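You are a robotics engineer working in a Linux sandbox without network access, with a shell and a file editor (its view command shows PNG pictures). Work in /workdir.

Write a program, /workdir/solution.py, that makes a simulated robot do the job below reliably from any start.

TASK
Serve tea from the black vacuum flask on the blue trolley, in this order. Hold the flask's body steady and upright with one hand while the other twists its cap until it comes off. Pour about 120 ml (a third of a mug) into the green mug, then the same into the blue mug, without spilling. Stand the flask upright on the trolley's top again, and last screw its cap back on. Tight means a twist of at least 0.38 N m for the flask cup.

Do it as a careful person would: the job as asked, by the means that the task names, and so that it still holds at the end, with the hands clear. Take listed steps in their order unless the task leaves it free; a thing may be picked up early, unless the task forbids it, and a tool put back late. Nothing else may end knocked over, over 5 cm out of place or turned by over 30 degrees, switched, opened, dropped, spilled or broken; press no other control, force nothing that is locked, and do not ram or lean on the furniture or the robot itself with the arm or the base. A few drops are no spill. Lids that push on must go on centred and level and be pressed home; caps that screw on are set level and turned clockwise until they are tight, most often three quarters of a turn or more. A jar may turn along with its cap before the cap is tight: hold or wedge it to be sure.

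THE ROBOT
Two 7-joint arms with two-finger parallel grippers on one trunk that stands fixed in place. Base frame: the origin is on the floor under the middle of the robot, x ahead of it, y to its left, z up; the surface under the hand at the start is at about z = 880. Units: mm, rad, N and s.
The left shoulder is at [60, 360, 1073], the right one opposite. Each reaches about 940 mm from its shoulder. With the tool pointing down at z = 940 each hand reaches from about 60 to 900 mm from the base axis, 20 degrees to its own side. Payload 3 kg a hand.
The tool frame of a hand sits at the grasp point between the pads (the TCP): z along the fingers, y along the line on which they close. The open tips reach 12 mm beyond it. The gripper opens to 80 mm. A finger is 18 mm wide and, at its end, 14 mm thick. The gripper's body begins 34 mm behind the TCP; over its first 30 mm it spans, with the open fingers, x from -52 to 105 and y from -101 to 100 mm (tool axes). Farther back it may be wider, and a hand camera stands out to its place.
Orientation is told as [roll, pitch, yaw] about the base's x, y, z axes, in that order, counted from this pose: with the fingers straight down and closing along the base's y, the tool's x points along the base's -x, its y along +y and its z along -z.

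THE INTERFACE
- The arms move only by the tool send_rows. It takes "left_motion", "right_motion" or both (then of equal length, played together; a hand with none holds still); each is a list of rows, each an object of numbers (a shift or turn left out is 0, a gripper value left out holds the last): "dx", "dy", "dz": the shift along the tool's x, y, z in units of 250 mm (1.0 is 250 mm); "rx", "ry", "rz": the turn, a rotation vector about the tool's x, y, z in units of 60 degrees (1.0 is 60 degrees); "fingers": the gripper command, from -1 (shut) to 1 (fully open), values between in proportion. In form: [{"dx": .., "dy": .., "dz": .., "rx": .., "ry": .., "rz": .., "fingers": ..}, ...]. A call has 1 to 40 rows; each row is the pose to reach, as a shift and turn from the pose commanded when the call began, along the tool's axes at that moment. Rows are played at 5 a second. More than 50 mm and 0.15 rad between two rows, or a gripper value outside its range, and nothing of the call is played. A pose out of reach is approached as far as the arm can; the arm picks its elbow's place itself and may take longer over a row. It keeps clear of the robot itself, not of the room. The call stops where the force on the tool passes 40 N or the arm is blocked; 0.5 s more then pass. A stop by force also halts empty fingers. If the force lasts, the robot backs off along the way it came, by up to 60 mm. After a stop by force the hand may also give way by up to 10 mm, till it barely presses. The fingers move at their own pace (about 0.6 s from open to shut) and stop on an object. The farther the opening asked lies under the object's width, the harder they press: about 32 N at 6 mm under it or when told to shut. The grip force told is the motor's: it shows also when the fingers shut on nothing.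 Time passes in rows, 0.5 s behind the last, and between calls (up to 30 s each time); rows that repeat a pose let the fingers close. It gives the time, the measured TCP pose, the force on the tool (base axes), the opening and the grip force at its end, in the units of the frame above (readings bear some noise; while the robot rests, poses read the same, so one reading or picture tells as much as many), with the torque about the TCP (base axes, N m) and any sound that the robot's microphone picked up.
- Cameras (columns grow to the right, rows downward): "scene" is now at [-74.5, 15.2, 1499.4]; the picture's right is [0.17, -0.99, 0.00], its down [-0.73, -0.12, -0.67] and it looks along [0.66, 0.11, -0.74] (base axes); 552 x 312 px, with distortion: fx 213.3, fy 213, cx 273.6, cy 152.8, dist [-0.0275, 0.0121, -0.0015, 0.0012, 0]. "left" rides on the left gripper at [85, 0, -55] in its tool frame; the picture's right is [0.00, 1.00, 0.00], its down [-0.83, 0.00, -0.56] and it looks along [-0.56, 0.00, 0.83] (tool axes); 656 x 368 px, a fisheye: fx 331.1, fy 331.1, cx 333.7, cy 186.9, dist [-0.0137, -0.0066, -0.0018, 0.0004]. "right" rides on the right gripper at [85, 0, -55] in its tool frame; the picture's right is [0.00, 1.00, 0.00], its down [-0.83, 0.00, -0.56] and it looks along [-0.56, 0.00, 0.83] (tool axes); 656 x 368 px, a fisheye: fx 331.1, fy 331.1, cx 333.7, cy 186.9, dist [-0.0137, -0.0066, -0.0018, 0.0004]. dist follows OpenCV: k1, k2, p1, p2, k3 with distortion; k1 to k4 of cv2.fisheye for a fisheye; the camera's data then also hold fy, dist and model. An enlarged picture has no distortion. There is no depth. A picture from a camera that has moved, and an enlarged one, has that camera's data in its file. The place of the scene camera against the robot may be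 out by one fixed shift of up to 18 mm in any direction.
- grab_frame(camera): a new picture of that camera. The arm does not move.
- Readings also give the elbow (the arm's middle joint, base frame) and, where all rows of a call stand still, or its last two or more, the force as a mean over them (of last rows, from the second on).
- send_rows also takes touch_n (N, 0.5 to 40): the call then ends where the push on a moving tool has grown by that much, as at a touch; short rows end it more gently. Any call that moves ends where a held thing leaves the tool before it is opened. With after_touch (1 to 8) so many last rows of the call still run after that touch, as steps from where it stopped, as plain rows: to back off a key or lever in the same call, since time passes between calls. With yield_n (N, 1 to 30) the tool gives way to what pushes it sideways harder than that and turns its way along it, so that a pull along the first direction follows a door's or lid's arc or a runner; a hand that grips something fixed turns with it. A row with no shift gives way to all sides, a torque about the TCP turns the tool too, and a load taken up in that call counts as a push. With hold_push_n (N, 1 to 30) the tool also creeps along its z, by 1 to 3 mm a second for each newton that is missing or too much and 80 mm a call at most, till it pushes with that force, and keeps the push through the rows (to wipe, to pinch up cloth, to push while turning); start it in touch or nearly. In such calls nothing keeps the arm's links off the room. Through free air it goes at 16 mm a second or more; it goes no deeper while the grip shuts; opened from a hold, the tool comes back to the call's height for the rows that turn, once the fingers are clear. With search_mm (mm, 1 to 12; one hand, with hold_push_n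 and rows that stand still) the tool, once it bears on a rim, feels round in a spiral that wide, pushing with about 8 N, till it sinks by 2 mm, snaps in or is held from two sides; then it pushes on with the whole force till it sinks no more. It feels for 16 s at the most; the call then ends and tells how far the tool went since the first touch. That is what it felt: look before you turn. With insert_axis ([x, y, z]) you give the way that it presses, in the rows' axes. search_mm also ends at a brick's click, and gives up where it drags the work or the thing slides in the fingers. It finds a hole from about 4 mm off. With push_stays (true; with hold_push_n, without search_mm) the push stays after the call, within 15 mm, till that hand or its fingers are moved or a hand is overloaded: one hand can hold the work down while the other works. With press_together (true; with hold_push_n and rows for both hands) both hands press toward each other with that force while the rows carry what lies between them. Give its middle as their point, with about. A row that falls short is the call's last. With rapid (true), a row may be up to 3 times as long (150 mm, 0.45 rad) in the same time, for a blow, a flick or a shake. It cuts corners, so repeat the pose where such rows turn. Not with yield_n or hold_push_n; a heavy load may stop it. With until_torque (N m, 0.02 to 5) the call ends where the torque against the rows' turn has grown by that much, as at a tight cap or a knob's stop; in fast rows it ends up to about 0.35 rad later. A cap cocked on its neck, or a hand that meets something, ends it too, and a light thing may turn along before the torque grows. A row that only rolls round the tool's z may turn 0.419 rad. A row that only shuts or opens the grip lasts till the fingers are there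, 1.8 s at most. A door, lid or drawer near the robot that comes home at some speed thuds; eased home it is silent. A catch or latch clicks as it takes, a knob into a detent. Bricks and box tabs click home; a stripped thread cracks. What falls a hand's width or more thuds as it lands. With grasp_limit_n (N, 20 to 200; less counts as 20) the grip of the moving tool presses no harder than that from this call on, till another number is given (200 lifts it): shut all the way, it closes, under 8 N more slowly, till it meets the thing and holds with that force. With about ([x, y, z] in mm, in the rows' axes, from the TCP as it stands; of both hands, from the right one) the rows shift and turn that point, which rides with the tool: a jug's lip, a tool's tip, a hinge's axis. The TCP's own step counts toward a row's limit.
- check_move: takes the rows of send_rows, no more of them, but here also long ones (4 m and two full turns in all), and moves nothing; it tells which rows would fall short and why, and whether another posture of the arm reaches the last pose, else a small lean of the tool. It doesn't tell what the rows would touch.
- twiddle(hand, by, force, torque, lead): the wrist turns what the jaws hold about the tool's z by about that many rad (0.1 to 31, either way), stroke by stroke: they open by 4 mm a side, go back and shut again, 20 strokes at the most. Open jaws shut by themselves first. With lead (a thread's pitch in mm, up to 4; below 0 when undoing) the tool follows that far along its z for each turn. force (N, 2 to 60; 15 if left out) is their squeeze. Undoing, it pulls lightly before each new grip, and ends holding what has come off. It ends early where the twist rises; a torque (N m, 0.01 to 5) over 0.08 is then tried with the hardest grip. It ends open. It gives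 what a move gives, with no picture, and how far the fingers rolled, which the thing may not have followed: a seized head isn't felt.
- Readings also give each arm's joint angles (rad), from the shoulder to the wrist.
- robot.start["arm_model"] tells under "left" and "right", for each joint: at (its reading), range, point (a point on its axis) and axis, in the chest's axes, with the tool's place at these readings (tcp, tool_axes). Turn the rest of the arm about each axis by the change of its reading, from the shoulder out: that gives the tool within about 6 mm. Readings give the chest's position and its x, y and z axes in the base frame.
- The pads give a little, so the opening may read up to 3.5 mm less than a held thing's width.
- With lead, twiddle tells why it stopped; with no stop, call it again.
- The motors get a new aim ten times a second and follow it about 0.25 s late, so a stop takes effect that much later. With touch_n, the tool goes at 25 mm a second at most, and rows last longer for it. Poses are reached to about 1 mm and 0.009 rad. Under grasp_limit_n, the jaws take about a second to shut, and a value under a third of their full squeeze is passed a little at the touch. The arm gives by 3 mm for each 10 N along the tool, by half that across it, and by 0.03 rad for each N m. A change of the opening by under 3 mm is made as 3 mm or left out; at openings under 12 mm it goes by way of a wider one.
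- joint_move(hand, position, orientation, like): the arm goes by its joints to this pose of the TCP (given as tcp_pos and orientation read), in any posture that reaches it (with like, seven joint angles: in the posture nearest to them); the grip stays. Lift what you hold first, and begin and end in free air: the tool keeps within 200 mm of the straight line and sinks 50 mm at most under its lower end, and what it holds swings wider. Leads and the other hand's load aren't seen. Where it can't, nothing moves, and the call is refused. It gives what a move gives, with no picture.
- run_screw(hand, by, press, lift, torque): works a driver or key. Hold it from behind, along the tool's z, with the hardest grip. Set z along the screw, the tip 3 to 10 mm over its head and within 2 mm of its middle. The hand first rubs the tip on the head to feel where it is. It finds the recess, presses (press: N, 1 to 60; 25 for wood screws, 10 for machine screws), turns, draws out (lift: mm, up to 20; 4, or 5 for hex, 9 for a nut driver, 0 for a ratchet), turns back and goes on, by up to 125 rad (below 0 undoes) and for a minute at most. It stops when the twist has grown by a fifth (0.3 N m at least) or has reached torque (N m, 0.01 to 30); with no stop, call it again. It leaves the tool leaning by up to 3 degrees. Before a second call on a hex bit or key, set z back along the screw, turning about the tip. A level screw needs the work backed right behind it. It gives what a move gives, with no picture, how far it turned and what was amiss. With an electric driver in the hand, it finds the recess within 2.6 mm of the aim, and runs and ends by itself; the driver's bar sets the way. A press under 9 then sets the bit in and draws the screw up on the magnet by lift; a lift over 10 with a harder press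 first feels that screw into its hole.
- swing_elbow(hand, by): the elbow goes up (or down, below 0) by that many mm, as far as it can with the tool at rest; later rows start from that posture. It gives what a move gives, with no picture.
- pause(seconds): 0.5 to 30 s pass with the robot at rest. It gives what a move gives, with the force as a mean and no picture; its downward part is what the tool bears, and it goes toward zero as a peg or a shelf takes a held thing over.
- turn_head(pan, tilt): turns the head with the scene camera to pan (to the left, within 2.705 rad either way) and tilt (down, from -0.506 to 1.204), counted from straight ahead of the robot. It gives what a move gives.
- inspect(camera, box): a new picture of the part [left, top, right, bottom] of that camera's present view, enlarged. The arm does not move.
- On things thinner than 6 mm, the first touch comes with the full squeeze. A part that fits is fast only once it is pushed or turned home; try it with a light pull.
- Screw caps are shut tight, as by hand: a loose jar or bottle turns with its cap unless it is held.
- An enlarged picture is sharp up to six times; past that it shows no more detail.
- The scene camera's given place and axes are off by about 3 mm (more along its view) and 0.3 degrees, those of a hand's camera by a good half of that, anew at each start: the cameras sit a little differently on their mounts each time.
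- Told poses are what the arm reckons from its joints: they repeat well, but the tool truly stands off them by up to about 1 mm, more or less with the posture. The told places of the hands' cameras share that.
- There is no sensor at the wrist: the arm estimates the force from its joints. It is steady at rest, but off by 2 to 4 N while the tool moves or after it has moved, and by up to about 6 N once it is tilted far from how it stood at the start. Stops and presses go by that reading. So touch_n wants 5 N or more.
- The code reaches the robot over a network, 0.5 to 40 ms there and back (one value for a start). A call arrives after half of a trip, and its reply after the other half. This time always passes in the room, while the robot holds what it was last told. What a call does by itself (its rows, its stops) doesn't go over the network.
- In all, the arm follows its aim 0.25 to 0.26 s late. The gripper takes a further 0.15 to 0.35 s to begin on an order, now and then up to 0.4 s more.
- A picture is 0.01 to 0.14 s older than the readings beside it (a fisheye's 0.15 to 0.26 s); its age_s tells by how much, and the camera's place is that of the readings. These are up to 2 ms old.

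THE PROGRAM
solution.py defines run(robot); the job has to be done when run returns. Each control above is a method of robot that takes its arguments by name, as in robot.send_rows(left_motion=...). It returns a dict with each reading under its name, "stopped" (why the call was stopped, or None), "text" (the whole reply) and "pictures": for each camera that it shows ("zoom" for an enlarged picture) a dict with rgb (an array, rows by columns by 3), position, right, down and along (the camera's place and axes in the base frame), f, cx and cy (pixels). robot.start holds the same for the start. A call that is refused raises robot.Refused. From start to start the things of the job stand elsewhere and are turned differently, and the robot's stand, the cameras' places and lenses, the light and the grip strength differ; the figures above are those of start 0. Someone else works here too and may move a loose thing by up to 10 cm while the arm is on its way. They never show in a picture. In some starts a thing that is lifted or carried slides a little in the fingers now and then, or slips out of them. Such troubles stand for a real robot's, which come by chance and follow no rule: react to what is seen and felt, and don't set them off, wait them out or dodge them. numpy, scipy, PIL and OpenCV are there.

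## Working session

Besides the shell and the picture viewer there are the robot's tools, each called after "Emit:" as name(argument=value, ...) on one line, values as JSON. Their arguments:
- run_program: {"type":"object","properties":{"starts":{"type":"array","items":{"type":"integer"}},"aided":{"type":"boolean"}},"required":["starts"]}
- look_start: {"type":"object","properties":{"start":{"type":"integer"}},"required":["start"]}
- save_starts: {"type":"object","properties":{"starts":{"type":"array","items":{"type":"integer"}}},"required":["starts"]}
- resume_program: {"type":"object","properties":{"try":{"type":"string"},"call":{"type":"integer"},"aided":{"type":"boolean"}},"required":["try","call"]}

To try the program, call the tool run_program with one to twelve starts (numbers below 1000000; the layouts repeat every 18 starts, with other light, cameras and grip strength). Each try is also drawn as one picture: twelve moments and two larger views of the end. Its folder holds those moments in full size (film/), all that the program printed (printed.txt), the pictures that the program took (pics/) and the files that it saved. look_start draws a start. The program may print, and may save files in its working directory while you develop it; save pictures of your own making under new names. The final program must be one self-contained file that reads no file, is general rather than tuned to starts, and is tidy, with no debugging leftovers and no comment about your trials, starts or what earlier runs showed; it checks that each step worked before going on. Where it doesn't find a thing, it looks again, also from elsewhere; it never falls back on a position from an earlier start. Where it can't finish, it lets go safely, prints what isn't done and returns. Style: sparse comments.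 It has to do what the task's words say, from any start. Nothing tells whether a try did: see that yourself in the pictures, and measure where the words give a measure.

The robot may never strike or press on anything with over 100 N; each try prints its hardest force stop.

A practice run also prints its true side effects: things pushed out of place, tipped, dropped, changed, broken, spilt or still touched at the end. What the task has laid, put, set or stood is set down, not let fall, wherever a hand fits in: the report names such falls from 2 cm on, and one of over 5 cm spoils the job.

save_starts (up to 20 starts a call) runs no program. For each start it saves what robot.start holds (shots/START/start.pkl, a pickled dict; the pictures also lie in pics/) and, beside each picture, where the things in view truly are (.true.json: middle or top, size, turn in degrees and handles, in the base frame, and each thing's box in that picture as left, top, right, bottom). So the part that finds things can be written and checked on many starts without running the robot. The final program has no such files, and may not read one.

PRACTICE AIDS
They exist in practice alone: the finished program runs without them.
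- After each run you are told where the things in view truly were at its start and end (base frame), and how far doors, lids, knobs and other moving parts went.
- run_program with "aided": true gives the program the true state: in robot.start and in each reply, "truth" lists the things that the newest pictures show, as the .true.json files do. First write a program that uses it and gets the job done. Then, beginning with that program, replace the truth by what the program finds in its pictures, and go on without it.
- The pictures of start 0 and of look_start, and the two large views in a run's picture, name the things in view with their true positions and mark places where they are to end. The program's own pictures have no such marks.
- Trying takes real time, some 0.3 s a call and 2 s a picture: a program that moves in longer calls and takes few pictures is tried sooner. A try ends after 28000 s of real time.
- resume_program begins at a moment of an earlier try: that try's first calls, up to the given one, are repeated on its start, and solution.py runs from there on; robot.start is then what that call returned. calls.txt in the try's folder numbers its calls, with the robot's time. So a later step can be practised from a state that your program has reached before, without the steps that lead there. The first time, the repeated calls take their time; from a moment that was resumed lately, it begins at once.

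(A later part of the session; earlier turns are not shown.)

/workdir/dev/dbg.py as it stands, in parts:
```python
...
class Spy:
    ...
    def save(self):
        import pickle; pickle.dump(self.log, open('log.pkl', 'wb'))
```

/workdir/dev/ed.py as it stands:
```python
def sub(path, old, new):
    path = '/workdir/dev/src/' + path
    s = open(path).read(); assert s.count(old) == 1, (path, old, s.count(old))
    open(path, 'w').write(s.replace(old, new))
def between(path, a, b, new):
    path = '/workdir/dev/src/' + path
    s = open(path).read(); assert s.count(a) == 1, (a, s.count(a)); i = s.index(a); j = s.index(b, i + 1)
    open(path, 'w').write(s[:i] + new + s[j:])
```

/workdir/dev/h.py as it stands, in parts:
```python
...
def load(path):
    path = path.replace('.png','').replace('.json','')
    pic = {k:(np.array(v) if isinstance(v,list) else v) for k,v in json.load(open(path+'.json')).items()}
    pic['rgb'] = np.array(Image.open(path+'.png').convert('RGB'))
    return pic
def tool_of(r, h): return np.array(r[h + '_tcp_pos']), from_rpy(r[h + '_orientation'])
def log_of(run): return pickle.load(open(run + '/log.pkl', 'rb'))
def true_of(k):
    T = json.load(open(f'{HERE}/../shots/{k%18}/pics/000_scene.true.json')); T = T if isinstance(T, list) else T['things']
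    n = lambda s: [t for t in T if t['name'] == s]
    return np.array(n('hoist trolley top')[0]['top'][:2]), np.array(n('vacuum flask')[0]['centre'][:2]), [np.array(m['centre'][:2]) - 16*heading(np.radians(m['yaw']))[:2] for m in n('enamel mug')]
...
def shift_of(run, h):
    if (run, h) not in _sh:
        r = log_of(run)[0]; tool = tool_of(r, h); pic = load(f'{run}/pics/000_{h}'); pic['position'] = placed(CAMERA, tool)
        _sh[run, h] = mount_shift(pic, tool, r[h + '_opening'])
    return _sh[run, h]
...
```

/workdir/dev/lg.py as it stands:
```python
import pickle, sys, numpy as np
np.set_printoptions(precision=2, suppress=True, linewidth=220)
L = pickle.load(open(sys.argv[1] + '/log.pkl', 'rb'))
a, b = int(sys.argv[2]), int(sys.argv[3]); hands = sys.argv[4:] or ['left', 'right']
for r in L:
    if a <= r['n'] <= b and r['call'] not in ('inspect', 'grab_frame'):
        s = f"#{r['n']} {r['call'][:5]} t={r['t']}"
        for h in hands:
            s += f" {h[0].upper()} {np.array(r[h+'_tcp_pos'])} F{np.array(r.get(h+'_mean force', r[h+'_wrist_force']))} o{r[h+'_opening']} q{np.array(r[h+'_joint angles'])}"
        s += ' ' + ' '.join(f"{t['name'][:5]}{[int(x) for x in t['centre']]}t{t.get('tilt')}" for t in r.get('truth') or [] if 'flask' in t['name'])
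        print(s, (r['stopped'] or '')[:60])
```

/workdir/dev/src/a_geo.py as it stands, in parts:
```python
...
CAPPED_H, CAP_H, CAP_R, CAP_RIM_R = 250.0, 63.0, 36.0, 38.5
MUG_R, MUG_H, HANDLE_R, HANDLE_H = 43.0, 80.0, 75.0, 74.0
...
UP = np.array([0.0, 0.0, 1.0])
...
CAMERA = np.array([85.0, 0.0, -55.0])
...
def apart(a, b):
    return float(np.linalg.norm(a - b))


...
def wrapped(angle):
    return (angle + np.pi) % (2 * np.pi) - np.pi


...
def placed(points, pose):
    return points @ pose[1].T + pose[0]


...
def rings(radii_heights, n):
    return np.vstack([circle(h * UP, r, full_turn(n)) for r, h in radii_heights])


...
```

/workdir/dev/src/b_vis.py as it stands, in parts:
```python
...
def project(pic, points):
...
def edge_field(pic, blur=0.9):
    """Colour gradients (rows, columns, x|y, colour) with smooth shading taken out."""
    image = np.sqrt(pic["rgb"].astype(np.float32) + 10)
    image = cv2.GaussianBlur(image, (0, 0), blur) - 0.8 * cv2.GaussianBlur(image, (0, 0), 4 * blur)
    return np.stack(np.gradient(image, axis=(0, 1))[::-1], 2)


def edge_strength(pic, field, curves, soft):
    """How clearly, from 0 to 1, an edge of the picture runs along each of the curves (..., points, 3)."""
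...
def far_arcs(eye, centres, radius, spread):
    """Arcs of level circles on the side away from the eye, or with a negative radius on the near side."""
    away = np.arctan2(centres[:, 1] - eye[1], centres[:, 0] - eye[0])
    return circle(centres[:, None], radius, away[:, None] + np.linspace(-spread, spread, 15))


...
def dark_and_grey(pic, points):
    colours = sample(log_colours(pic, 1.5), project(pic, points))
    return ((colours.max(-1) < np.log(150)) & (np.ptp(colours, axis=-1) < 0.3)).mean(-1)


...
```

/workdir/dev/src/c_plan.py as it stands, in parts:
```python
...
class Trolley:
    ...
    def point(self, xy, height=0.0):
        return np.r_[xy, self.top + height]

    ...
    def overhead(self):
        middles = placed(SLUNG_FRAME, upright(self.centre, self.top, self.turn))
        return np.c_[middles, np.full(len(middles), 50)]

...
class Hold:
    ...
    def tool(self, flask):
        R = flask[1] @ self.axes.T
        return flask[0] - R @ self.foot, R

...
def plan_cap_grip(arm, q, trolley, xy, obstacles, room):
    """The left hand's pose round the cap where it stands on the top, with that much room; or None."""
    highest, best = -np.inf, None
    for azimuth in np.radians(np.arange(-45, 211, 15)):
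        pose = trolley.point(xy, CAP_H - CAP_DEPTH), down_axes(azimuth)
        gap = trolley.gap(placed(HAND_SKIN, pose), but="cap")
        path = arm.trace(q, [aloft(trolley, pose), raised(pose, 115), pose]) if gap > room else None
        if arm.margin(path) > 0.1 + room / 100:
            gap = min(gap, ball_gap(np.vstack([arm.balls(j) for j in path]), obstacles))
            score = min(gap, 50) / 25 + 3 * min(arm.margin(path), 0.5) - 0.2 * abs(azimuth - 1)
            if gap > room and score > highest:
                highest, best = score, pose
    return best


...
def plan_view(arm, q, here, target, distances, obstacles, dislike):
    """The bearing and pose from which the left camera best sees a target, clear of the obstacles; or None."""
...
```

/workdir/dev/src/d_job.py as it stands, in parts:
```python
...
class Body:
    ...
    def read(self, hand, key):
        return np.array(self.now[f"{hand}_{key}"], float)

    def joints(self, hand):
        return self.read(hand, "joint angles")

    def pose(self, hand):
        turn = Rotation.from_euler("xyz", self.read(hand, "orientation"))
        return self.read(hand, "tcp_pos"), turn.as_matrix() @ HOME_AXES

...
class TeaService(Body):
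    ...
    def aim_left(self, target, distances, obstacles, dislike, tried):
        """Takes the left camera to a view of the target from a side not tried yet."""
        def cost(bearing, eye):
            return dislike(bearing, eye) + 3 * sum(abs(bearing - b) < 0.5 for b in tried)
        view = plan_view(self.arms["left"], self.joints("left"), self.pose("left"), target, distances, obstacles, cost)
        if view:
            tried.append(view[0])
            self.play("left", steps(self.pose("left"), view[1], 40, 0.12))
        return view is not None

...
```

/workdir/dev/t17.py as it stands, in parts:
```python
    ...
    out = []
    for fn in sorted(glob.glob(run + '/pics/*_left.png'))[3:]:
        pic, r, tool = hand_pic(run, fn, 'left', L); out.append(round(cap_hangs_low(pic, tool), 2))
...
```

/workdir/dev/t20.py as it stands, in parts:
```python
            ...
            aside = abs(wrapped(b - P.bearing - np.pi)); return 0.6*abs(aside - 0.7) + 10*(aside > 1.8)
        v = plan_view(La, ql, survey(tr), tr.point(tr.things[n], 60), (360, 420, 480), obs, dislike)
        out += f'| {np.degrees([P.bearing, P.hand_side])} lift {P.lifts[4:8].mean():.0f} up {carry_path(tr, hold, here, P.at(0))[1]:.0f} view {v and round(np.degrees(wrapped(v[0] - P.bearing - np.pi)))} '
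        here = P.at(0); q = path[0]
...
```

```bash
cd /workdir/dev; python3 - <<'EOF'
from ed import *
sub('c_plan.py', '''    highest, best = -np.inf, None
    for azimuth in np.radians(np.arange(-45, 211, 15)):''', '''    highest, best, obstacles = -np.inf, None, np.vstack([obstacles, trolley.overhead()])
    for azimuth in np.radians(np.arange(-45, 211, 15)):''')
sub('d_job.py', '''        view = plan_view(self.arms["left"], self.joints("left"), self.pose("left"), target, distances, obstacles, cost)
''', '''        view = plan_view(self.arms["left"], self.joints("left"), self.pose("left"), target, distances,
                         np.vstack([obstacles, self.trolley.overhead()]), cost)
''')
s = open('t20.py').read()
s = s.replace("(360, 420, 480), obs, dislike)", "(300, 360, 420, 480), np.vstack([obs, tr.overhead()]), dislike)")
s = s.replace("view {v and round(np.degrees(wrapped(v[0] - P.bearing - np.pi)))} '", "view {v and (round(np.degrees(wrapped(v[0] - P.bearing - np.pi))), round(apart(placed(CAMERA, v[1]), tr.point(tr.things[n], 60))))} '")
open('t20.py', 'w').write(s)
EOF
sed -i 's/(300, 360, 420, 480)/(360, 420, 480)/' t20.py; (python3 t20.py > /tmp/a.txt &  python3 t20.py 3 > /tmp/b.txt; wait); cat /tmp/[ab].txt | sed 's/.*CAP/CAP/' | cut -c1-170
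python3 - <<'EOF'
from h import *
tiles = []
for k in (0, 2, 3):
    c = true_of(k)[0]
    for cam in ('scene', 'left'):
        pic = load(f'../shots/{k}/pics/000_{cam}'); im = Image.fromarray(pic['rgb']).resize((pic['rgb'].shape[1]*3//2, pic['rgb'].shape[0]*3//2)); dr = ImageDraw.Draw(im)
        for z, col in ((0, 'red'), (-60, 'yellow')):
            dr.line([tuple(1.5*project(pic, np.r_[c + [x, 300], 883 + z])) for x in np.linspace(-200, 200, 9)], fill=col)
        tiles.append(im)
W = Image.new('RGB', (1968, 552*3))
for i, t in enumerate(tiles): W.paste(t, (984*(i % 2), 552*(i//2)))
W.resize((1476, 1242)).save('o.png')
EOF
```

```text
CAP d 221 sw 51 edge 158 az 30 5.4s | [70. 45.] lift 9 up 17 view (-30, 360) | [20. 45.] lift 9 up 0 view (60, 360)  pick True | end (array([0., 0.]), 90) 6.8s
CAP d 180 sw 75 edge 167 az 30 1.2s | [80. 45.] lift 9 up 17 view (70, 360) | [40. 45.] lift 9 up 0 view (-10, 360)  pick True | end (array([0., 0.]), 90) 2.7s
CAP d 141 sw 104 edge 91 az 105 1.2s | [150. -30.] lift 9 up 92 view (-30, 360) | [150. -30.] lift 9 up 0 view (-40, 360)  pick True | end (array([0., 0.]), 90) 3.0s
CAP d 253 sw 68 edge 136 az -15 1.2s | [90. 45.] lift 9 up 17 view (40, 360) | [20. 45.] lift 9 up 0 view (80, 360)  pick True | end (array([0., 0.]), 90) 2.7s
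CAP d 255 sw 69 edge 196 az -165 1.1s | [80. 45.] lift 9 up 17 view (-40, 360) | [20. 45.] lift 9 up 0 view (60, 360)  pick True | end (array([0., 0.]), 90) 2.6s
CAP d 341 sw 104 edge 127 az 120 1.0s | [70. 45.] lift 9 up 17 view (-30, 360) | [10. 45.] lift 9 up 0 view (90, 360)  pick True | end (array([0., 0.]), 90) 2.6s
CAP d 243 sw 206 edge 135 az 105 0.6s | [50. 60.] lift 9 up 17 view (40, 360) | [10. 75.] lift 9 up 0 view (90, 360)  pick True | end (array([0., 0.]), 90) 1.7s
CAP d 300 sw 209 edge 63 az 135 1.8s | [70. 45.] lift 9 up 17 view (40, 360) | [100. -45.] lift 9 up 0 view (30, 360)  pick True | end (array([0., 0.]), 90) 3.8s
CAP d 204 sw 72 edge 125 az -15 1.4s | [60. 45.] lift 9 up 17 view (40, 360) | [80. 30.] lift 10 up 0 view (50, 420)  pick True | end (array([0., 0.]), 90) 2.8s
CAP d 160 sw 71 edge 66 az 75 0.9s | [30. 45.] lift 9 up 17 view (40, 360) | [10. 45.] lift 9 up 0 view (100, 420)  pick True | end (array([0., 0.]), 90) 2.3s
CAP d 251 sw 81 edge 82 az -165 1.2s | [60. 45.] lift 9 up 17 view (-30, 360) | [30. 45.] lift 9 up 0 view (50, 360)  pick True | end (array([0., 0.]), 90) 2.6s
CAP d 412 sw 76 edge 130 az -15 1.8s | [70. 45.] lift 9 up 17 view (40, 360) | [120. -45.] lift 9 up 0 view (-40, 360)  pick True | end (array([0., 0.]), 90) 3.5s
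CAP d 269 sw 87 edge 176 az -15 2.2s | [50. 45.] lift 9 up 17 view (30, 360) | [ 90. -45.] lift 9 up 0 view (70, 480)  pick True | end (array([0., 0.]), 90) 4.5s
CAP d 200 sw 79 edge 177 az 30 1.3s | [90. 45.] lift 9 up 17 view (40, 360) | [100. -45.] lift 9 up 0 view (30, 360)  pick True | end (array([0., 0.]), 90) 2.8s
CAP d 283 sw 195 edge 69 az 90 1.4s | [60. 45.] lift 9 up 17 view (-30, 360) | [30. 45.] lift 9 up 0 view (50, 360)  pick True | end (array([0., 0.]), 90) 2.9s
CAP d 297 sw 205 edge 106 az 75 0.9s | [60. 45.] lift 9 up 17 view (40, 360) | [30. 45.] lift 9 up 0 view (50, 360)  pick True | end (array([0., 0.]), 90) 2.3s
CAP d 152 sw 54 edge 162 az 60 4.4s | [90. 45.] lift 9 up 17 view (-30, 360) | [30. 45.] lift 9 up 0 view (50, 360)  pick True | end (array([0., 0.]), 90) 6.3s
CAP d 198 sw 69 edge 212 az 0 1.4s | [70. 45.] lift 9 up 17 view (40, 360) | [100. -45.] lift 9 up 0 view (20, 360)  pick True | end (array([0., 0.]), 90) 3.0s
CAP d 172 sw 9 edge 170 az 180 5.9s | [70. 45.] lift 9 up 17 view (-30, 360) | [ 90. -45.] lift 9 up 0 view (30, 360)  pick True | end (array([0., 0.]), 90) 7.3s
CAP d 190 sw 107 edge 173 az -15 1.2s | [80. 45.] lift 9 up 17 view (70, 360) | [40. 45.] lift 9 up 0 view (-10, 360)  pick True | end (array([0., 0.]), 90) 2.8s
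CAP d 301 sw 78 edge 116 az 15 1.1s | [150. -30.] lift 9 up 94 view (-30, 360) | [150. -30.] lift 9 up 0 view (-40, 360)  pick True | end (array([0., 0.]), 80) 2.8s
CAP d 313 sw 99 edge 96 az 15 2.1s | [70. 45.] lift 9 up 17 view (-30, 360) | [20. 45.] lift 9 up 0 view (80, 360)  pick True | end (array([0., 0.]), 90) 3.6s
CAP d 297 sw 109 edge 156 az 15 1.0s | [80. 45.] lift 9 up 17 view (40, 360) | [20. 45.] lift 9 up 0 view (60, 360)  pick True | end (array([0., 0.]), 90) 2.6s
CAP d 297 sw 83 edge 167 az 0 1.0s | [70. 45.] lift 9 up 17 view (-30, 360) | [10. 45.] lift 9 up 0 view (100, 420)  pick True | end (array([0., 0.]), 90) 2.4s
CAP d 243 sw 206 edge 135 az 105 0.7s | [50. 60.] lift 9 up 17 view (40, 360) | [40. 45.] lift 9 up 0 view (40, 360)  pick True | end (array([0., 0.]), 90) 1.8s
CAP d 333 sw 210 edge 53 az 135 1.6s | [70. 45.] lift 9 up 17 view (40, 360) | [100. -45.] lift 9 up 0 view (30, 360)  pick True | end (array([0., 0.]), 90) 3.7s
CAP d 288 sw 116 edge 123 az 75 1.1s | [40. 60.] lift 9 up 17 view (40, 360) | [80. 45.] lift 9 up 0 view (70, 360)  pick True | end (array([0., 0.]), 90) 2.5s
CAP d 165 sw 69 edge 100 az 45 0.7s | [20. 45.] lift 9 up 17 view (50, 360) | [10. 45.] lift 9 up 0 view (100, 420)  pick True | end (array([0., 0.]), 90) 2.0s
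CAP d 200 sw 74 edge 82 az -165 1.0s | [60. 45.] lift 9 up 17 view (40, 360) | [30. 45.] lift 9 up 0 view (50, 360)  pick True | end (array([0., 0.]), 90) 2.4s
CAP d 283 sw 189 edge 101 az 150 0.8s | [130. -30.] lift 9 up 17 view (-40, 360) | [140. -45.] lift 9 up 0 view (-40, 360)  pick True | end (array([0., 0.]), 90) 2.2s
CAP d 256 sw 71 edge 216 az 0 2.3s | [50. 45.] lift 9 up 17 view (40, 360) | [ 90. -45.] lift 9 up 0 view (70, 480)  pick True | end (array([0., 0.]), 90) 4.5s
CAP d 171 sw 79 edge 131 az 60 1.4s | [90. 45.] lift 9 up 17 view (40, 360) | [20. 45.] lift 9 up 0 view (70, 360)  pick True | end (array([0., 0.]), 90) 2.9s
CAP d 189 sw 74 edge 88 az 180 1.0s | [50. 45.] lift 9 up 17 view (-20, 360) | [30. 45.] lift 9 up 0 view (50, 360)  pick True | end (array([0., 0.]), 90) 2.3s
CAP d 269 sw 189 edge 146 az 45 0.9s | [60. 45.] lift 9 up 17 view (40, 360) | [10. 45.] lift 9 up 0 view (100, 420)  pick True | end (array([0., 0.]), 90) 2.2s
CAP d 242 sw 67 edge 93 az 30 3.7s | [90. 45.] lift 9 up 17 view (-30, 360) | [30. 45.] lift 9 up 0 view (50, 360)  pick True | end (array([0., 0.]), 90) 5.8s
CAP d 241 sw 70 edge 172 az -15 1.3s | [60. 45.] lift 9 up 17 view (40, 360) | [100. -45.] lift 9 up 0 view (20, 360)  pick True | end (array([0., 0.]), 90) 2.8s
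```

View /workdir/dev/o.png

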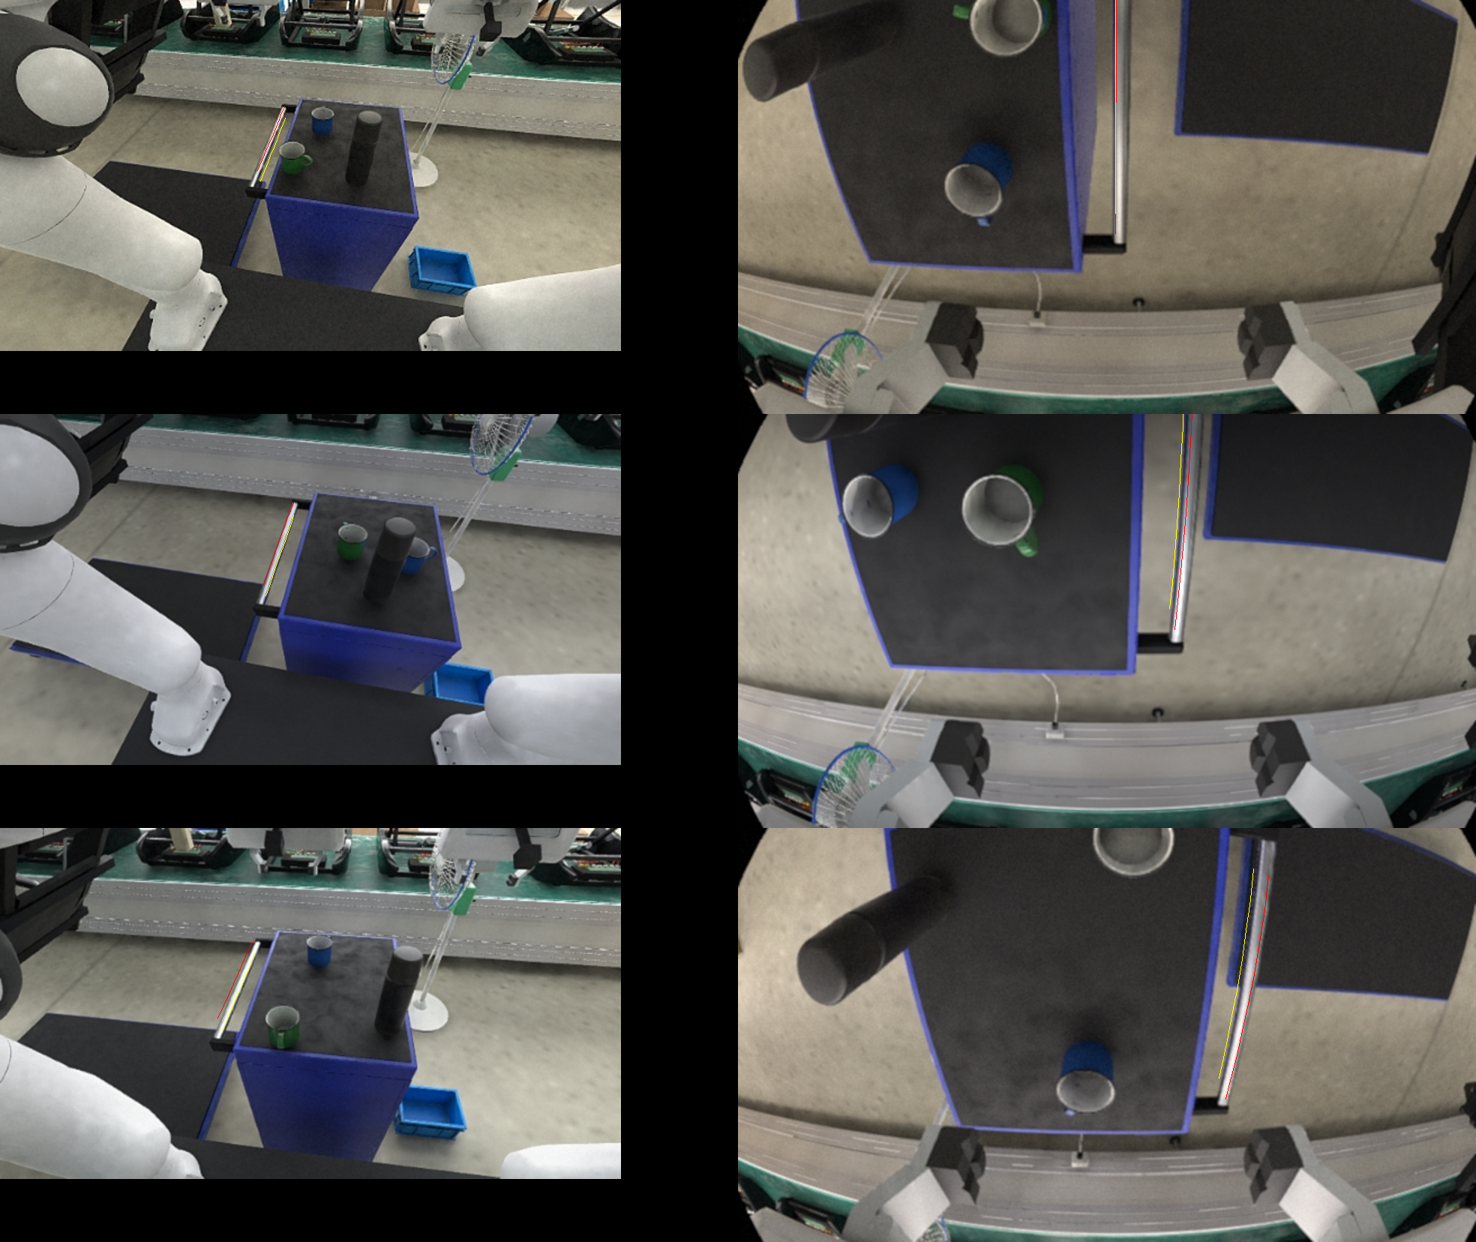

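```bash
cd /workdir/dev; cat > t30.py <<'EOF'
from h import *
for run in sys.argv[1:]:
    L = log_of(run); a = max(int(l.split()[0][1:]) for l in open(run + '/dev.txt') if '> twist_on' in l); print(run)
    for r in L:
        if a <= r['n'] and r['call'] == 'send_rows' and r['left_gripper_force'] > 5 and r['left_opening'] < 78:
            T = {t['name']: t for t in r['truth']}
            print(f"  #{r['n']} q7 {r['left_joint angles'][6]:.2f} yaw {np.degrees(r['left_orientation'][2]):.1f} L {r['left_wrist_torque'][2]:.2f} R {r['right_wrist_torque'][2]:.2f} Fz {r['left_wrist_force'][2]} cap yaw {T['flask cup']['yaw']} flask yaw {T['vacuum flask']['yaw']} g {r['left_gripper_force']} {(r['stopped'] or '')[:22]}")
EOF
python3 t30.py ../runs/019_start{0,3,6,8}
```

```text
../runs/019_start0
  #283 q7 1.30 yaw 26.6 L 0.00 R 0.42 Fz 1.8 cap yaw 107.0 flask yaw -5.0 g 32.5 
  #284 q7 -2.78 yaw 151.8 L 0.06 R 0.03 Fz 6.4 cap yaw -128.0 flask yaw -5.0 g 32.0 
  #288 q7 1.28 yaw 25.6 L -0.13 R 0.04 Fz 2.2 cap yaw -128.0 flask yaw -5.0 g 32.2 
  #289 q7 -0.61 yaw -82.8 L -0.45 R 0.59 Fz 3.1 cap yaw 123.0 flask yaw -5.0 g 31.7 stopped in row 20 (lef
  #290 q7 -0.65 yaw -85.4 L 0.29 R -0.29 Fz 1.7 cap yaw 121.0 flask yaw -7.0 g 31.5 
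  #291 q7 -0.71 yaw -88.6 L 0.34 R -0.37 Fz 1.3 cap yaw 118.0 flask yaw -7.0 g 31.9 
  #292 q7 -0.77 yaw -92.1 L 0.48 R -0.39 Fz 1.0 cap yaw 114.0 flask yaw -7.0 g 32.4 
../runs/019_start3
  #286 q7 1.27 yaw 22.6 L 0.06 R -0.19 Fz 4.9 cap yaw -30.0 flask yaw -142.0 g 37.3 
  #287 q7 -2.72 yaw 149.6 L 0.05 R -0.39 Fz 6.9 cap yaw 97.0 flask yaw -142.0 g 36.6 
  #291 q7 1.24 yaw 20.3 L -0.08 R -0.17 Fz -0.3 cap yaw 97.0 flask yaw -142.0 g 36.6 
  #292 q7 -0.64 yaw -89.3 L -0.18 R -0.05 Fz 0.7 cap yaw -12.0 flask yaw -142.0 g 37.0 stopped in row 19 (lef
  #293 q7 -0.68 yaw -91.9 L 0.31 R -0.65 Fz 0.2 cap yaw -15.0 flask yaw -143.0 g 36.7 
  #294 q7 -0.74 yaw -95.4 L 0.41 R -0.81 Fz 0.5 cap yaw -18.0 flask yaw -143.0 g 37.3 
  #295 q7 -0.80 yaw -98.7 L 0.52 R -0.77 Fz 1.5 cap yaw -22.0 flask yaw -143.0 g 37.0 
  #296 q7 -0.86 yaw -102.2 L 0.59 R -0.99 Fz 1.6 cap yaw -25.0 flask yaw -143.0 g 36.9 
../runs/019_start6
  #282 q7 1.26 yaw 15.5 L 0.01 R -0.25 Fz 1.4 cap yaw 26.0 flask yaw -87.0 g 27.8 
  #283 q7 -2.72 yaw 142.5 L 0.05 R -0.37 Fz 4.3 cap yaw 153.0 flask yaw -87.0 g 28.3 
  #287 q7 1.24 yaw 13.2 L -0.08 R -0.41 Fz -0.1 cap yaw 152.0 flask yaw -87.0 g 27.9 
  #288 q7 -0.61 yaw -95.0 L -0.34 R 0.24 Fz 0.3 cap yaw 44.0 flask yaw -87.0 g 27.9 stopped in row 20 (lef
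  #289 q7 -0.65 yaw -97.2 L 0.31 R -0.49 Fz -0.5 cap yaw 42.0 flask yaw -88.0 g 28.5 
  #290 q7 -0.71 yaw -100.9 L 0.35 R -0.59 Fz -0.8 cap yaw 38.0 flask yaw -88.0 g 27.8 
  #291 q7 -0.77 yaw -104.2 L 0.40 R -0.57 Fz 0.2 cap yaw 35.0 flask yaw -88.0 g 27.6 
  #292 q7 -0.83 yaw -107.7 L 0.49 R -0.75 Fz 0.9 cap yaw 31.0 flask yaw -89.0 g 27.8 
  #293 q7 -0.90 yaw -111.6 L 0.31 R -0.52 Fz 1.5 cap yaw 28.0 flask yaw -90.0 g 27.9 
  #294 q7 -0.95 yaw -115.0 L 0.57 R -0.87 Fz 1.8 cap yaw 24.0 flask yaw -91.0 g 28.2 
  #295 q7 -1.01 yaw -118.4 L 0.56 R -0.89 Fz 1.1 cap yaw 21.0 flask yaw -91.0 g 27.6 
  #296 q7 -1.06 yaw -121.2 L 1.01 R -1.45 Fz 1.3 cap yaw 18.0 flask yaw -94.0 g 28.0 
../runs/019_start8
  #275 q7 1.25 yaw 15.7 L 0.24 R -0.26 Fz -1.7 cap yaw -115.0 flask yaw 115.0 g 27.2 
  #276 q7 -2.71 yaw 143.1 L 0.27 R -0.26 Fz 4.2 cap yaw 12.0 flask yaw 115.0 g 27.0 
  #280 q7 1.22 yaw 13.0 L 0.00 R -0.15 Fz -1.6 cap yaw 12.0 flask yaw 115.0 g 27.2 
  #281 q7 0.59 yaw -23.8 L 0.15 R -0.10 Fz -0.3 cap yaw -24.0 flask yaw 115.0 g 26.9 stopped in row 7 (left
  #282 q7 0.53 yaw -27.4 L 0.17 R -0.10 Fz -1.4 cap yaw -28.0 flask yaw 115.0 g 26.7 
  #283 q7 0.46 yaw -31.0 L 0.22 R -0.17 Fz -1.0 cap yaw -32.0 flask yaw 115.0 g 27.5 
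  #284 q7 0.41 yaw -34.5 L 0.20 R -0.19 Fz -3.6 cap yaw -35.0 flask yaw 115.0 g 26.5 
  #285 q7 0.34 yaw -38.1 L 0.17 R -0.18 Fz -1.7 cap yaw -39.0 flask yaw 115.0 g 26.6 
  #286 q7 0.28 yaw -41.7 L 0.19 R -0.19 Fz -1.5 cap yaw -42.0 flask yaw 115.0 g 27.3 
  #287 q7 0.22 yaw -45.5 L 0.20 R -0.26 Fz -1.6 cap yaw -46.0 flask yaw 115.0 g 27.2 
  #288 q7 0.16 yaw -48.9 L 0.21 R -0.18 Fz -2.4 cap yaw -49.0 flask yaw 115.0 g 27.2 
  #289 q7 0.09 yaw -52.8 L 0.19 R -0.22 Fz -2.3 cap yaw -53.0 flask yaw 115.0 g 27.3 
  #290 q7 0.03 yaw -56.3 L 0.17 R -0.17 Fz -2.1 cap yaw -57.0 flask yaw 115.0 g 26.8 
  #291 q7 -0.03 yaw -59.7 L 0.18 R -0.15 Fz -0.9 cap yaw -60.0 flask yaw 115.0 g 27.1 
  #292 q7 -0.10 yaw -63.7 L 0.24 R -0.10 Fz -1.5 cap yaw -64.0 flask yaw 115.0 g 27.0 
  #293 q7 -0.15 yaw -67.1 L 0.16 R -0.23 Fz -1.6 cap yaw -68.0 flask yaw 115.0 g 27.1 
  #297 q7 1.27 yaw 16.3 L 0.12 R -0.20 Fz -1.5 cap yaw -68.0 flask yaw 115.0 g 26.7 
  #298 q7 0.73 yaw -15.5 L -0.39 R 0.27 Fz -0.4 cap yaw -99.0 flask yaw 116.0 g 26.9 stopped in row 7 (left
  #299 q7 0.69 yaw -17.6 L 0.41 R -0.69 Fz -1.8 cap yaw -101.0 flask yaw 114.0 g 27.1 
  #300 q7 0.63 yaw -21.1 L 0.58 R -0.80 Fz -1.0 cap yaw -105.0 flask yaw 114.0 g 27.2 
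  #301 q7 0.58 yaw -24.4 L 0.77 R -0.86 Fz -0.2 cap yaw -108.0 flask yaw 114.0 g 26.6 
```

```bash
cd /workdir/dev; cat rel.py | head -20; python3 lg.py ../runs/019_start6 274 283 left right | sed 's/q\[[^]]*\]//g' | cut -c1-250; python3 lg.py ../runs/019_start3 278 286 left right | sed 's/q\[[^]]*\]//g' | cut -c1-250; python3 - <<'EOF'
from h import *
for k, n in ((6, 279), (3, 283)):
    r = [r for r in log_of(f'../runs/019_start{k}') if r['n'] == n][0]; print(r['stopped'], r['left_orientation'], r['right_orientation'], r['left_wrist_torque'])
EOF
grep -E "flask_in_hand|plan_stand" ../runs/019_start6/dev.txt | tail -3;
```

```text
from h import *
L = log_of(sys.argv[1]); key, hand = {'c': ('flask cup', 'left'), 'f': ('vacuum flask', 'right')}[sys.argv[2]]
a, b = int(sys.argv[3]), int(sys.argv[4]); last = None
for r in L:
    if not a <= r['n'] <= b or r['call'] in ('inspect', 'grab_frame'): continue
    T = [t for t in r.get('truth') or [] if t['name'] == key]
    p, R = tool_of(r, hand)
    s = f"#{r['n']} {r['call'][:5]} t={r['t']} {p} o{r[hand+'_opening']} g{r[hand+'_gripper_force']} T{np.array(r[hand+'_wrist_torque'])} Tr{r['right_wrist_torque'][2]}"
    if T: s += f" rel {R.T @ (np.array(T[0]['centre']) - p)} tilt {T[0]['tilt']} yaw {T[0]['yaw']}"
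    if last is None or apart(p, last) > 3 or len(sys.argv) > 5: print(s)
    last = p
#274 send_ t=229.0 L [ 409.3 -173.  1197.1] F[ 0.2  0.2 -0.1] o72.4  R [ 411.  -177.9 1005.1] F[1.1 0.1 3.8] o71.8  vacuu[411, -172, 1002]t0 flask[410, -172, 1190]t0 
#275 send_ t=229.7 L [ 411.7 -171.7 1200.2] F[ 0.2 -0.3  0.3] o72.4  R [ 411.  -177.8 1005.1] F[ 1.2 -0.6  3. ] o71.8  vacuu[411, -172, 1002]t0 flask[413, -171, 1193]t0 
#276 send_ t=232.1 L [ 411.  -171.8 1200.2] F[-0.1 -0.4  0.8] o72.4  R [ 411.  -177.8 1005.1] F[ 1.6 -0.7  2.3] o71.8  vacuu[411, -172, 1002]t0 flask[409, -172, 1193]t0 
#277 send_ t=232.9 L [ 410.9 -172.2 1186.6] F[ 0.3 -0.8  0.4] o72.4  R [ 411.  -177.8 1005.1] F[ 1.8 -0.6  2.1] o71.8  vacuu[411, -172, 1002]t0 flask[409, -173, 1179]t0 
#278 send_ t=235.4 L [ 410.8 -172.5 1159.1] F[-0.1 -1.2 -0.8] o72.4  R [ 411.  -177.8 1005.1] F[ 0.1 -0.6  4.1] o71.8  vacuu[411, -172, 1002]t0 flask[409, -173, 1152]t1 stopped in row 10 (left hand): the force on the tool changed
#279 send_ t=255.2 L [ 413.6 -172.5 1112.9] F[0.06 0.16 7.47] o72.4  R [ 411.4 -178.2 1005.2] F[-0.19  0.41  4.23] o71.8  vacuu[411, -172, 1002]t0 flask[412, -173, 1106]t1 
#280 send_ t=256.9 L [ 413.4 -172.3 1112.8] F[ 0.09 -0.27  1.39] o79.9  R [ 411.1 -177.9 1005.1] F[-1.8   1.54  3.52] o71.8  vacuu[411, -172, 1002]t0 flask[412, -172, 1106]t0 
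#281 send_ t=257.6 L [ 411.7 -172.5 1109.3] F[0.1 0.  1.2] o79.9  R [ 411.1 -177.9 1005.1] F[-2.2  1.6  4. ] o71.8  vacuu[411, -172, 1002]t0 flask[412, -172, 1106]t0 
#282 send_ t=259.4 L [ 411.6 -172.8 1109.2] F[-0.19 -0.24  1.42] o72.4  R [ 411.2 -178.  1005.1] F[-1.57  1.19  4.56] o71.8  vacuu[411, -172, 1002]t0 flask[412, -173, 1106]t0 
#283 send_ t=267.7 L [ 411.3 -172.1 1106.7] F[1.5 0.3 4.3] o72.4  R [ 411.  -177.8 1005. ] F[-2.4  1.3  2.5] o71.8  vacuu[411, -172, 1002]t0 flask[411, -172, 1103]t0 
#278 send_ t=240.6 L [ 480.3 -121.5 1200.1] F[-0.1  1.4  0.2] o70.8  R [ 480.3 -127.1 1004.5] F[-0.6  1.7 -0.5] o71.0  vacuu[480, -122, 1002]t0 flask[479, -122, 1193]t0 
#279 send_ t=241.3 L [ 480.4 -121.8 1198.3] F[0.6 2.  0.2] o70.8  R [ 480.4 -127.3 1004.4] F[-1.5  1.4 -1.8] o71.0  vacuu[480, -122, 1002]t0 flask[479, -123, 1191]t0 
#280 send_ t=243.4 L [ 480.1 -121.8 1197.3] F[-0.6  0.6 -0.5] o70.8  R [ 480.3 -127.3 1004.4] F[-2.7  1.4 -1.3] o71.0  vacuu[480, -122, 1002]t0 flask[482, -121, 1190]t0 
#281 send_ t=244.1 L [ 480.6 -121.7 1187. ] F[ 0.2  0.4 -0.7] o70.8  R [ 480.4 -127.3 1004.4] F[-2.4  1.3 -1.7] o71.0  vacuu[480, -122, 1002]t0 flask[482, -121, 1179]t0 
#282 send_ t=246.6 L [ 480.6 -122.3 1160.2] F[-0.7  1.7  2.1] o70.8  R [ 480.3 -127.3 1004.4] F[-1.1  2.8 -2.4] o71.0  vacuu[480, -122, 1002]t0 flask[482, -122, 1153]t0 stopped in row 10 (left hand): the force on the tool changed
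#283 send_ t=253.6 L [ 478.9 -123.4 1113.4] F[-1.25  2.44  5.08] o70.8  R [ 480.6 -127.9 1004.4] F[-0.53  2.07 -2.05] o71.0  vacuu[481, -122, 1002]t0 flask[481, -123, 1106]t0 stopped in row 5 (left hand): it sank and bears again, or is
#284 send_ t=254.9 L [ 478.9 -123.3 1113.4] F[-1.85  3.12  1.96] o79.9  R [ 480.6 -127.7 1004.4] F[-0.25  1.8  -2.67] o71.0  vacuu[481, -122, 1002]t0 flask[481, -122, 1106]t0 
#285 send_ t=255.6 L [ 480.3 -121.8 1112.5] F[-1.3  2.4  1.4] o79.9  R [ 480.6 -127.7 1004.4] F[-0.7  2.1 -2.5] o71.0  vacuu[481, -122, 1002]t0 flask[481, -122, 1106]t0 
#286 send_ t=257.4 L [ 480.5 -122.1 1112.7] F[-1.03  1.55  3.15] o70.8  R [ 480.5 -127.7 1004.4] F[-0.78  2.05 -2.23] o71.0  vacuu[481, -122, 1002]t0 flask[481, -122, 1106]t0 
None [0.006, -0.007, 0.263] [1.997, -1.566, -0.428] [0.16, -0.1, -0.02]
stopped in row 5 (left hand): it sank and bears again, or is held from two sides; the commanded pose is now the measured one [0.004, 0.002, 0.395] [0.637, -1.571, 0.93] [-0.12, -0.29, 0.06]
   #244 t=192.7 plan_stand = ([ 410.93 -172.21  885.14], ..)
   #250 t=196.9 flask_in_hand = ([ 0.  -0.5  5.6], [-1.   -0.01 -0.01], 0.75)
   #256 t=202.9 flask_in_hand = ([ 0.   -0.2   4.99], [-1.   -0.   -0.01], 0.79)
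```

```bash
cd /workdir/dev; cat > t31.py <<'EOF'
from h import *
def scores(pic, feet):
    field, eye = edge_field(pic, 1.4), pic["position"]
    crown = edge_strength(pic, field, far_arcs(eye, feet + (CAP_H - 5) * UP, CAP_R - 2.5, 1.7), 0.04)
    rim = edge_strength(pic, field, far_arcs(eye, feet, -CAP_RIM_R, 1.3), 0.04)
    return crown, rim
out = []
for run in sys.argv[1:]:
    k = int(run.split('start')[1]); L = log_of(run); c, f, ms = true_of(k)
    tr = Trolley(c, 0); tr.top = 884.5
    grabs = [r for r in L if r['call'] == 'grab_frame' and r['args']['camera'] == 'left']
    files = sorted(glob.glob(run + '/pics/*_left.png'))[1:]
    if len(files) != len(grabs): print(run, len(files), len(grabs))
    for fn, r in zip(files, grabs):
        if r['t'] < 70: continue
        pic = load(fn); tool = tool_of(r, 'left'); pic['position'] = placed(CAMERA + shift_of(run, 'left'), tool)
        T = {t['name']: t for t in r['truth']}; cap = T.get('flask cup'); cap = np.array(cap['centre']) if cap and cap['centre'][2] < 920 else None
        places = tr.places(c, 3, 15)
        for m in ms: places = places[np.linalg.norm(places - m, axis=1) > MUG_R + CAP_R - 5]
        feet = np.c_[places, np.full(len(places), tr.top)]
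        feet = feet[dark_and_grey(pic, feet[:, None] + rings([(26, CAP_H), (26, 0)], 6)) > 0.9]
        if not len(feet): continue
        a, b = scores(pic, feet); s = (2*a + b)/3
        near = np.linalg.norm(feet[:, :2] - cap[:2], axis=1) < 13 if cap is not None else np.zeros(len(feet), bool)
        far = np.linalg.norm(feet[:, :2] - cap[:2], axis=1) > 25 if cap is not None else ~near
        t = ''
        if near.any(): i = np.where(near, s, -1).argmax(); t = f'TRUE {s[i]:.2f} ({a[i]:.2f} {b[i]:.2f}) err {(feet[i, :2] - cap[:2])}'
        elif cap is not None: t = 'TRUE none'
        j = np.where(far, s, -1).argmax(); fl = T.get('vacuum flask')
        print(run[-11:], fn[-12:-4], f'z {tool[0][2]:.0f}', t, f'| false {s[j]:.2f} ({a[j]:.2f} {b[j]:.2f}) at {feet[j, :2]} flask d {apart(feet[j, :2], np.array(fl["centre"][:2])) if fl else -1:.0f}')
EOF
(python3 t31.py ../runs/019_start{0,3,6,8} > /tmp/a.txt & python3 t31.py ../runs/015_start{5,10,13,16} > /tmp/b.txt; wait); cat /tmp/a.txt; awk '{for(i=1;i<=NF;i++) if($i=="false" && $(i+1)>0.42) print}' /tmp/b.txt; wc -l /tmp/b.txt
```

```text
../runs/019_start0 14 0
../runs/019_start3 14 0
../runs/019_start6 15 0
../runs/019_start8 14 0
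4 /tmp/b.txt
```

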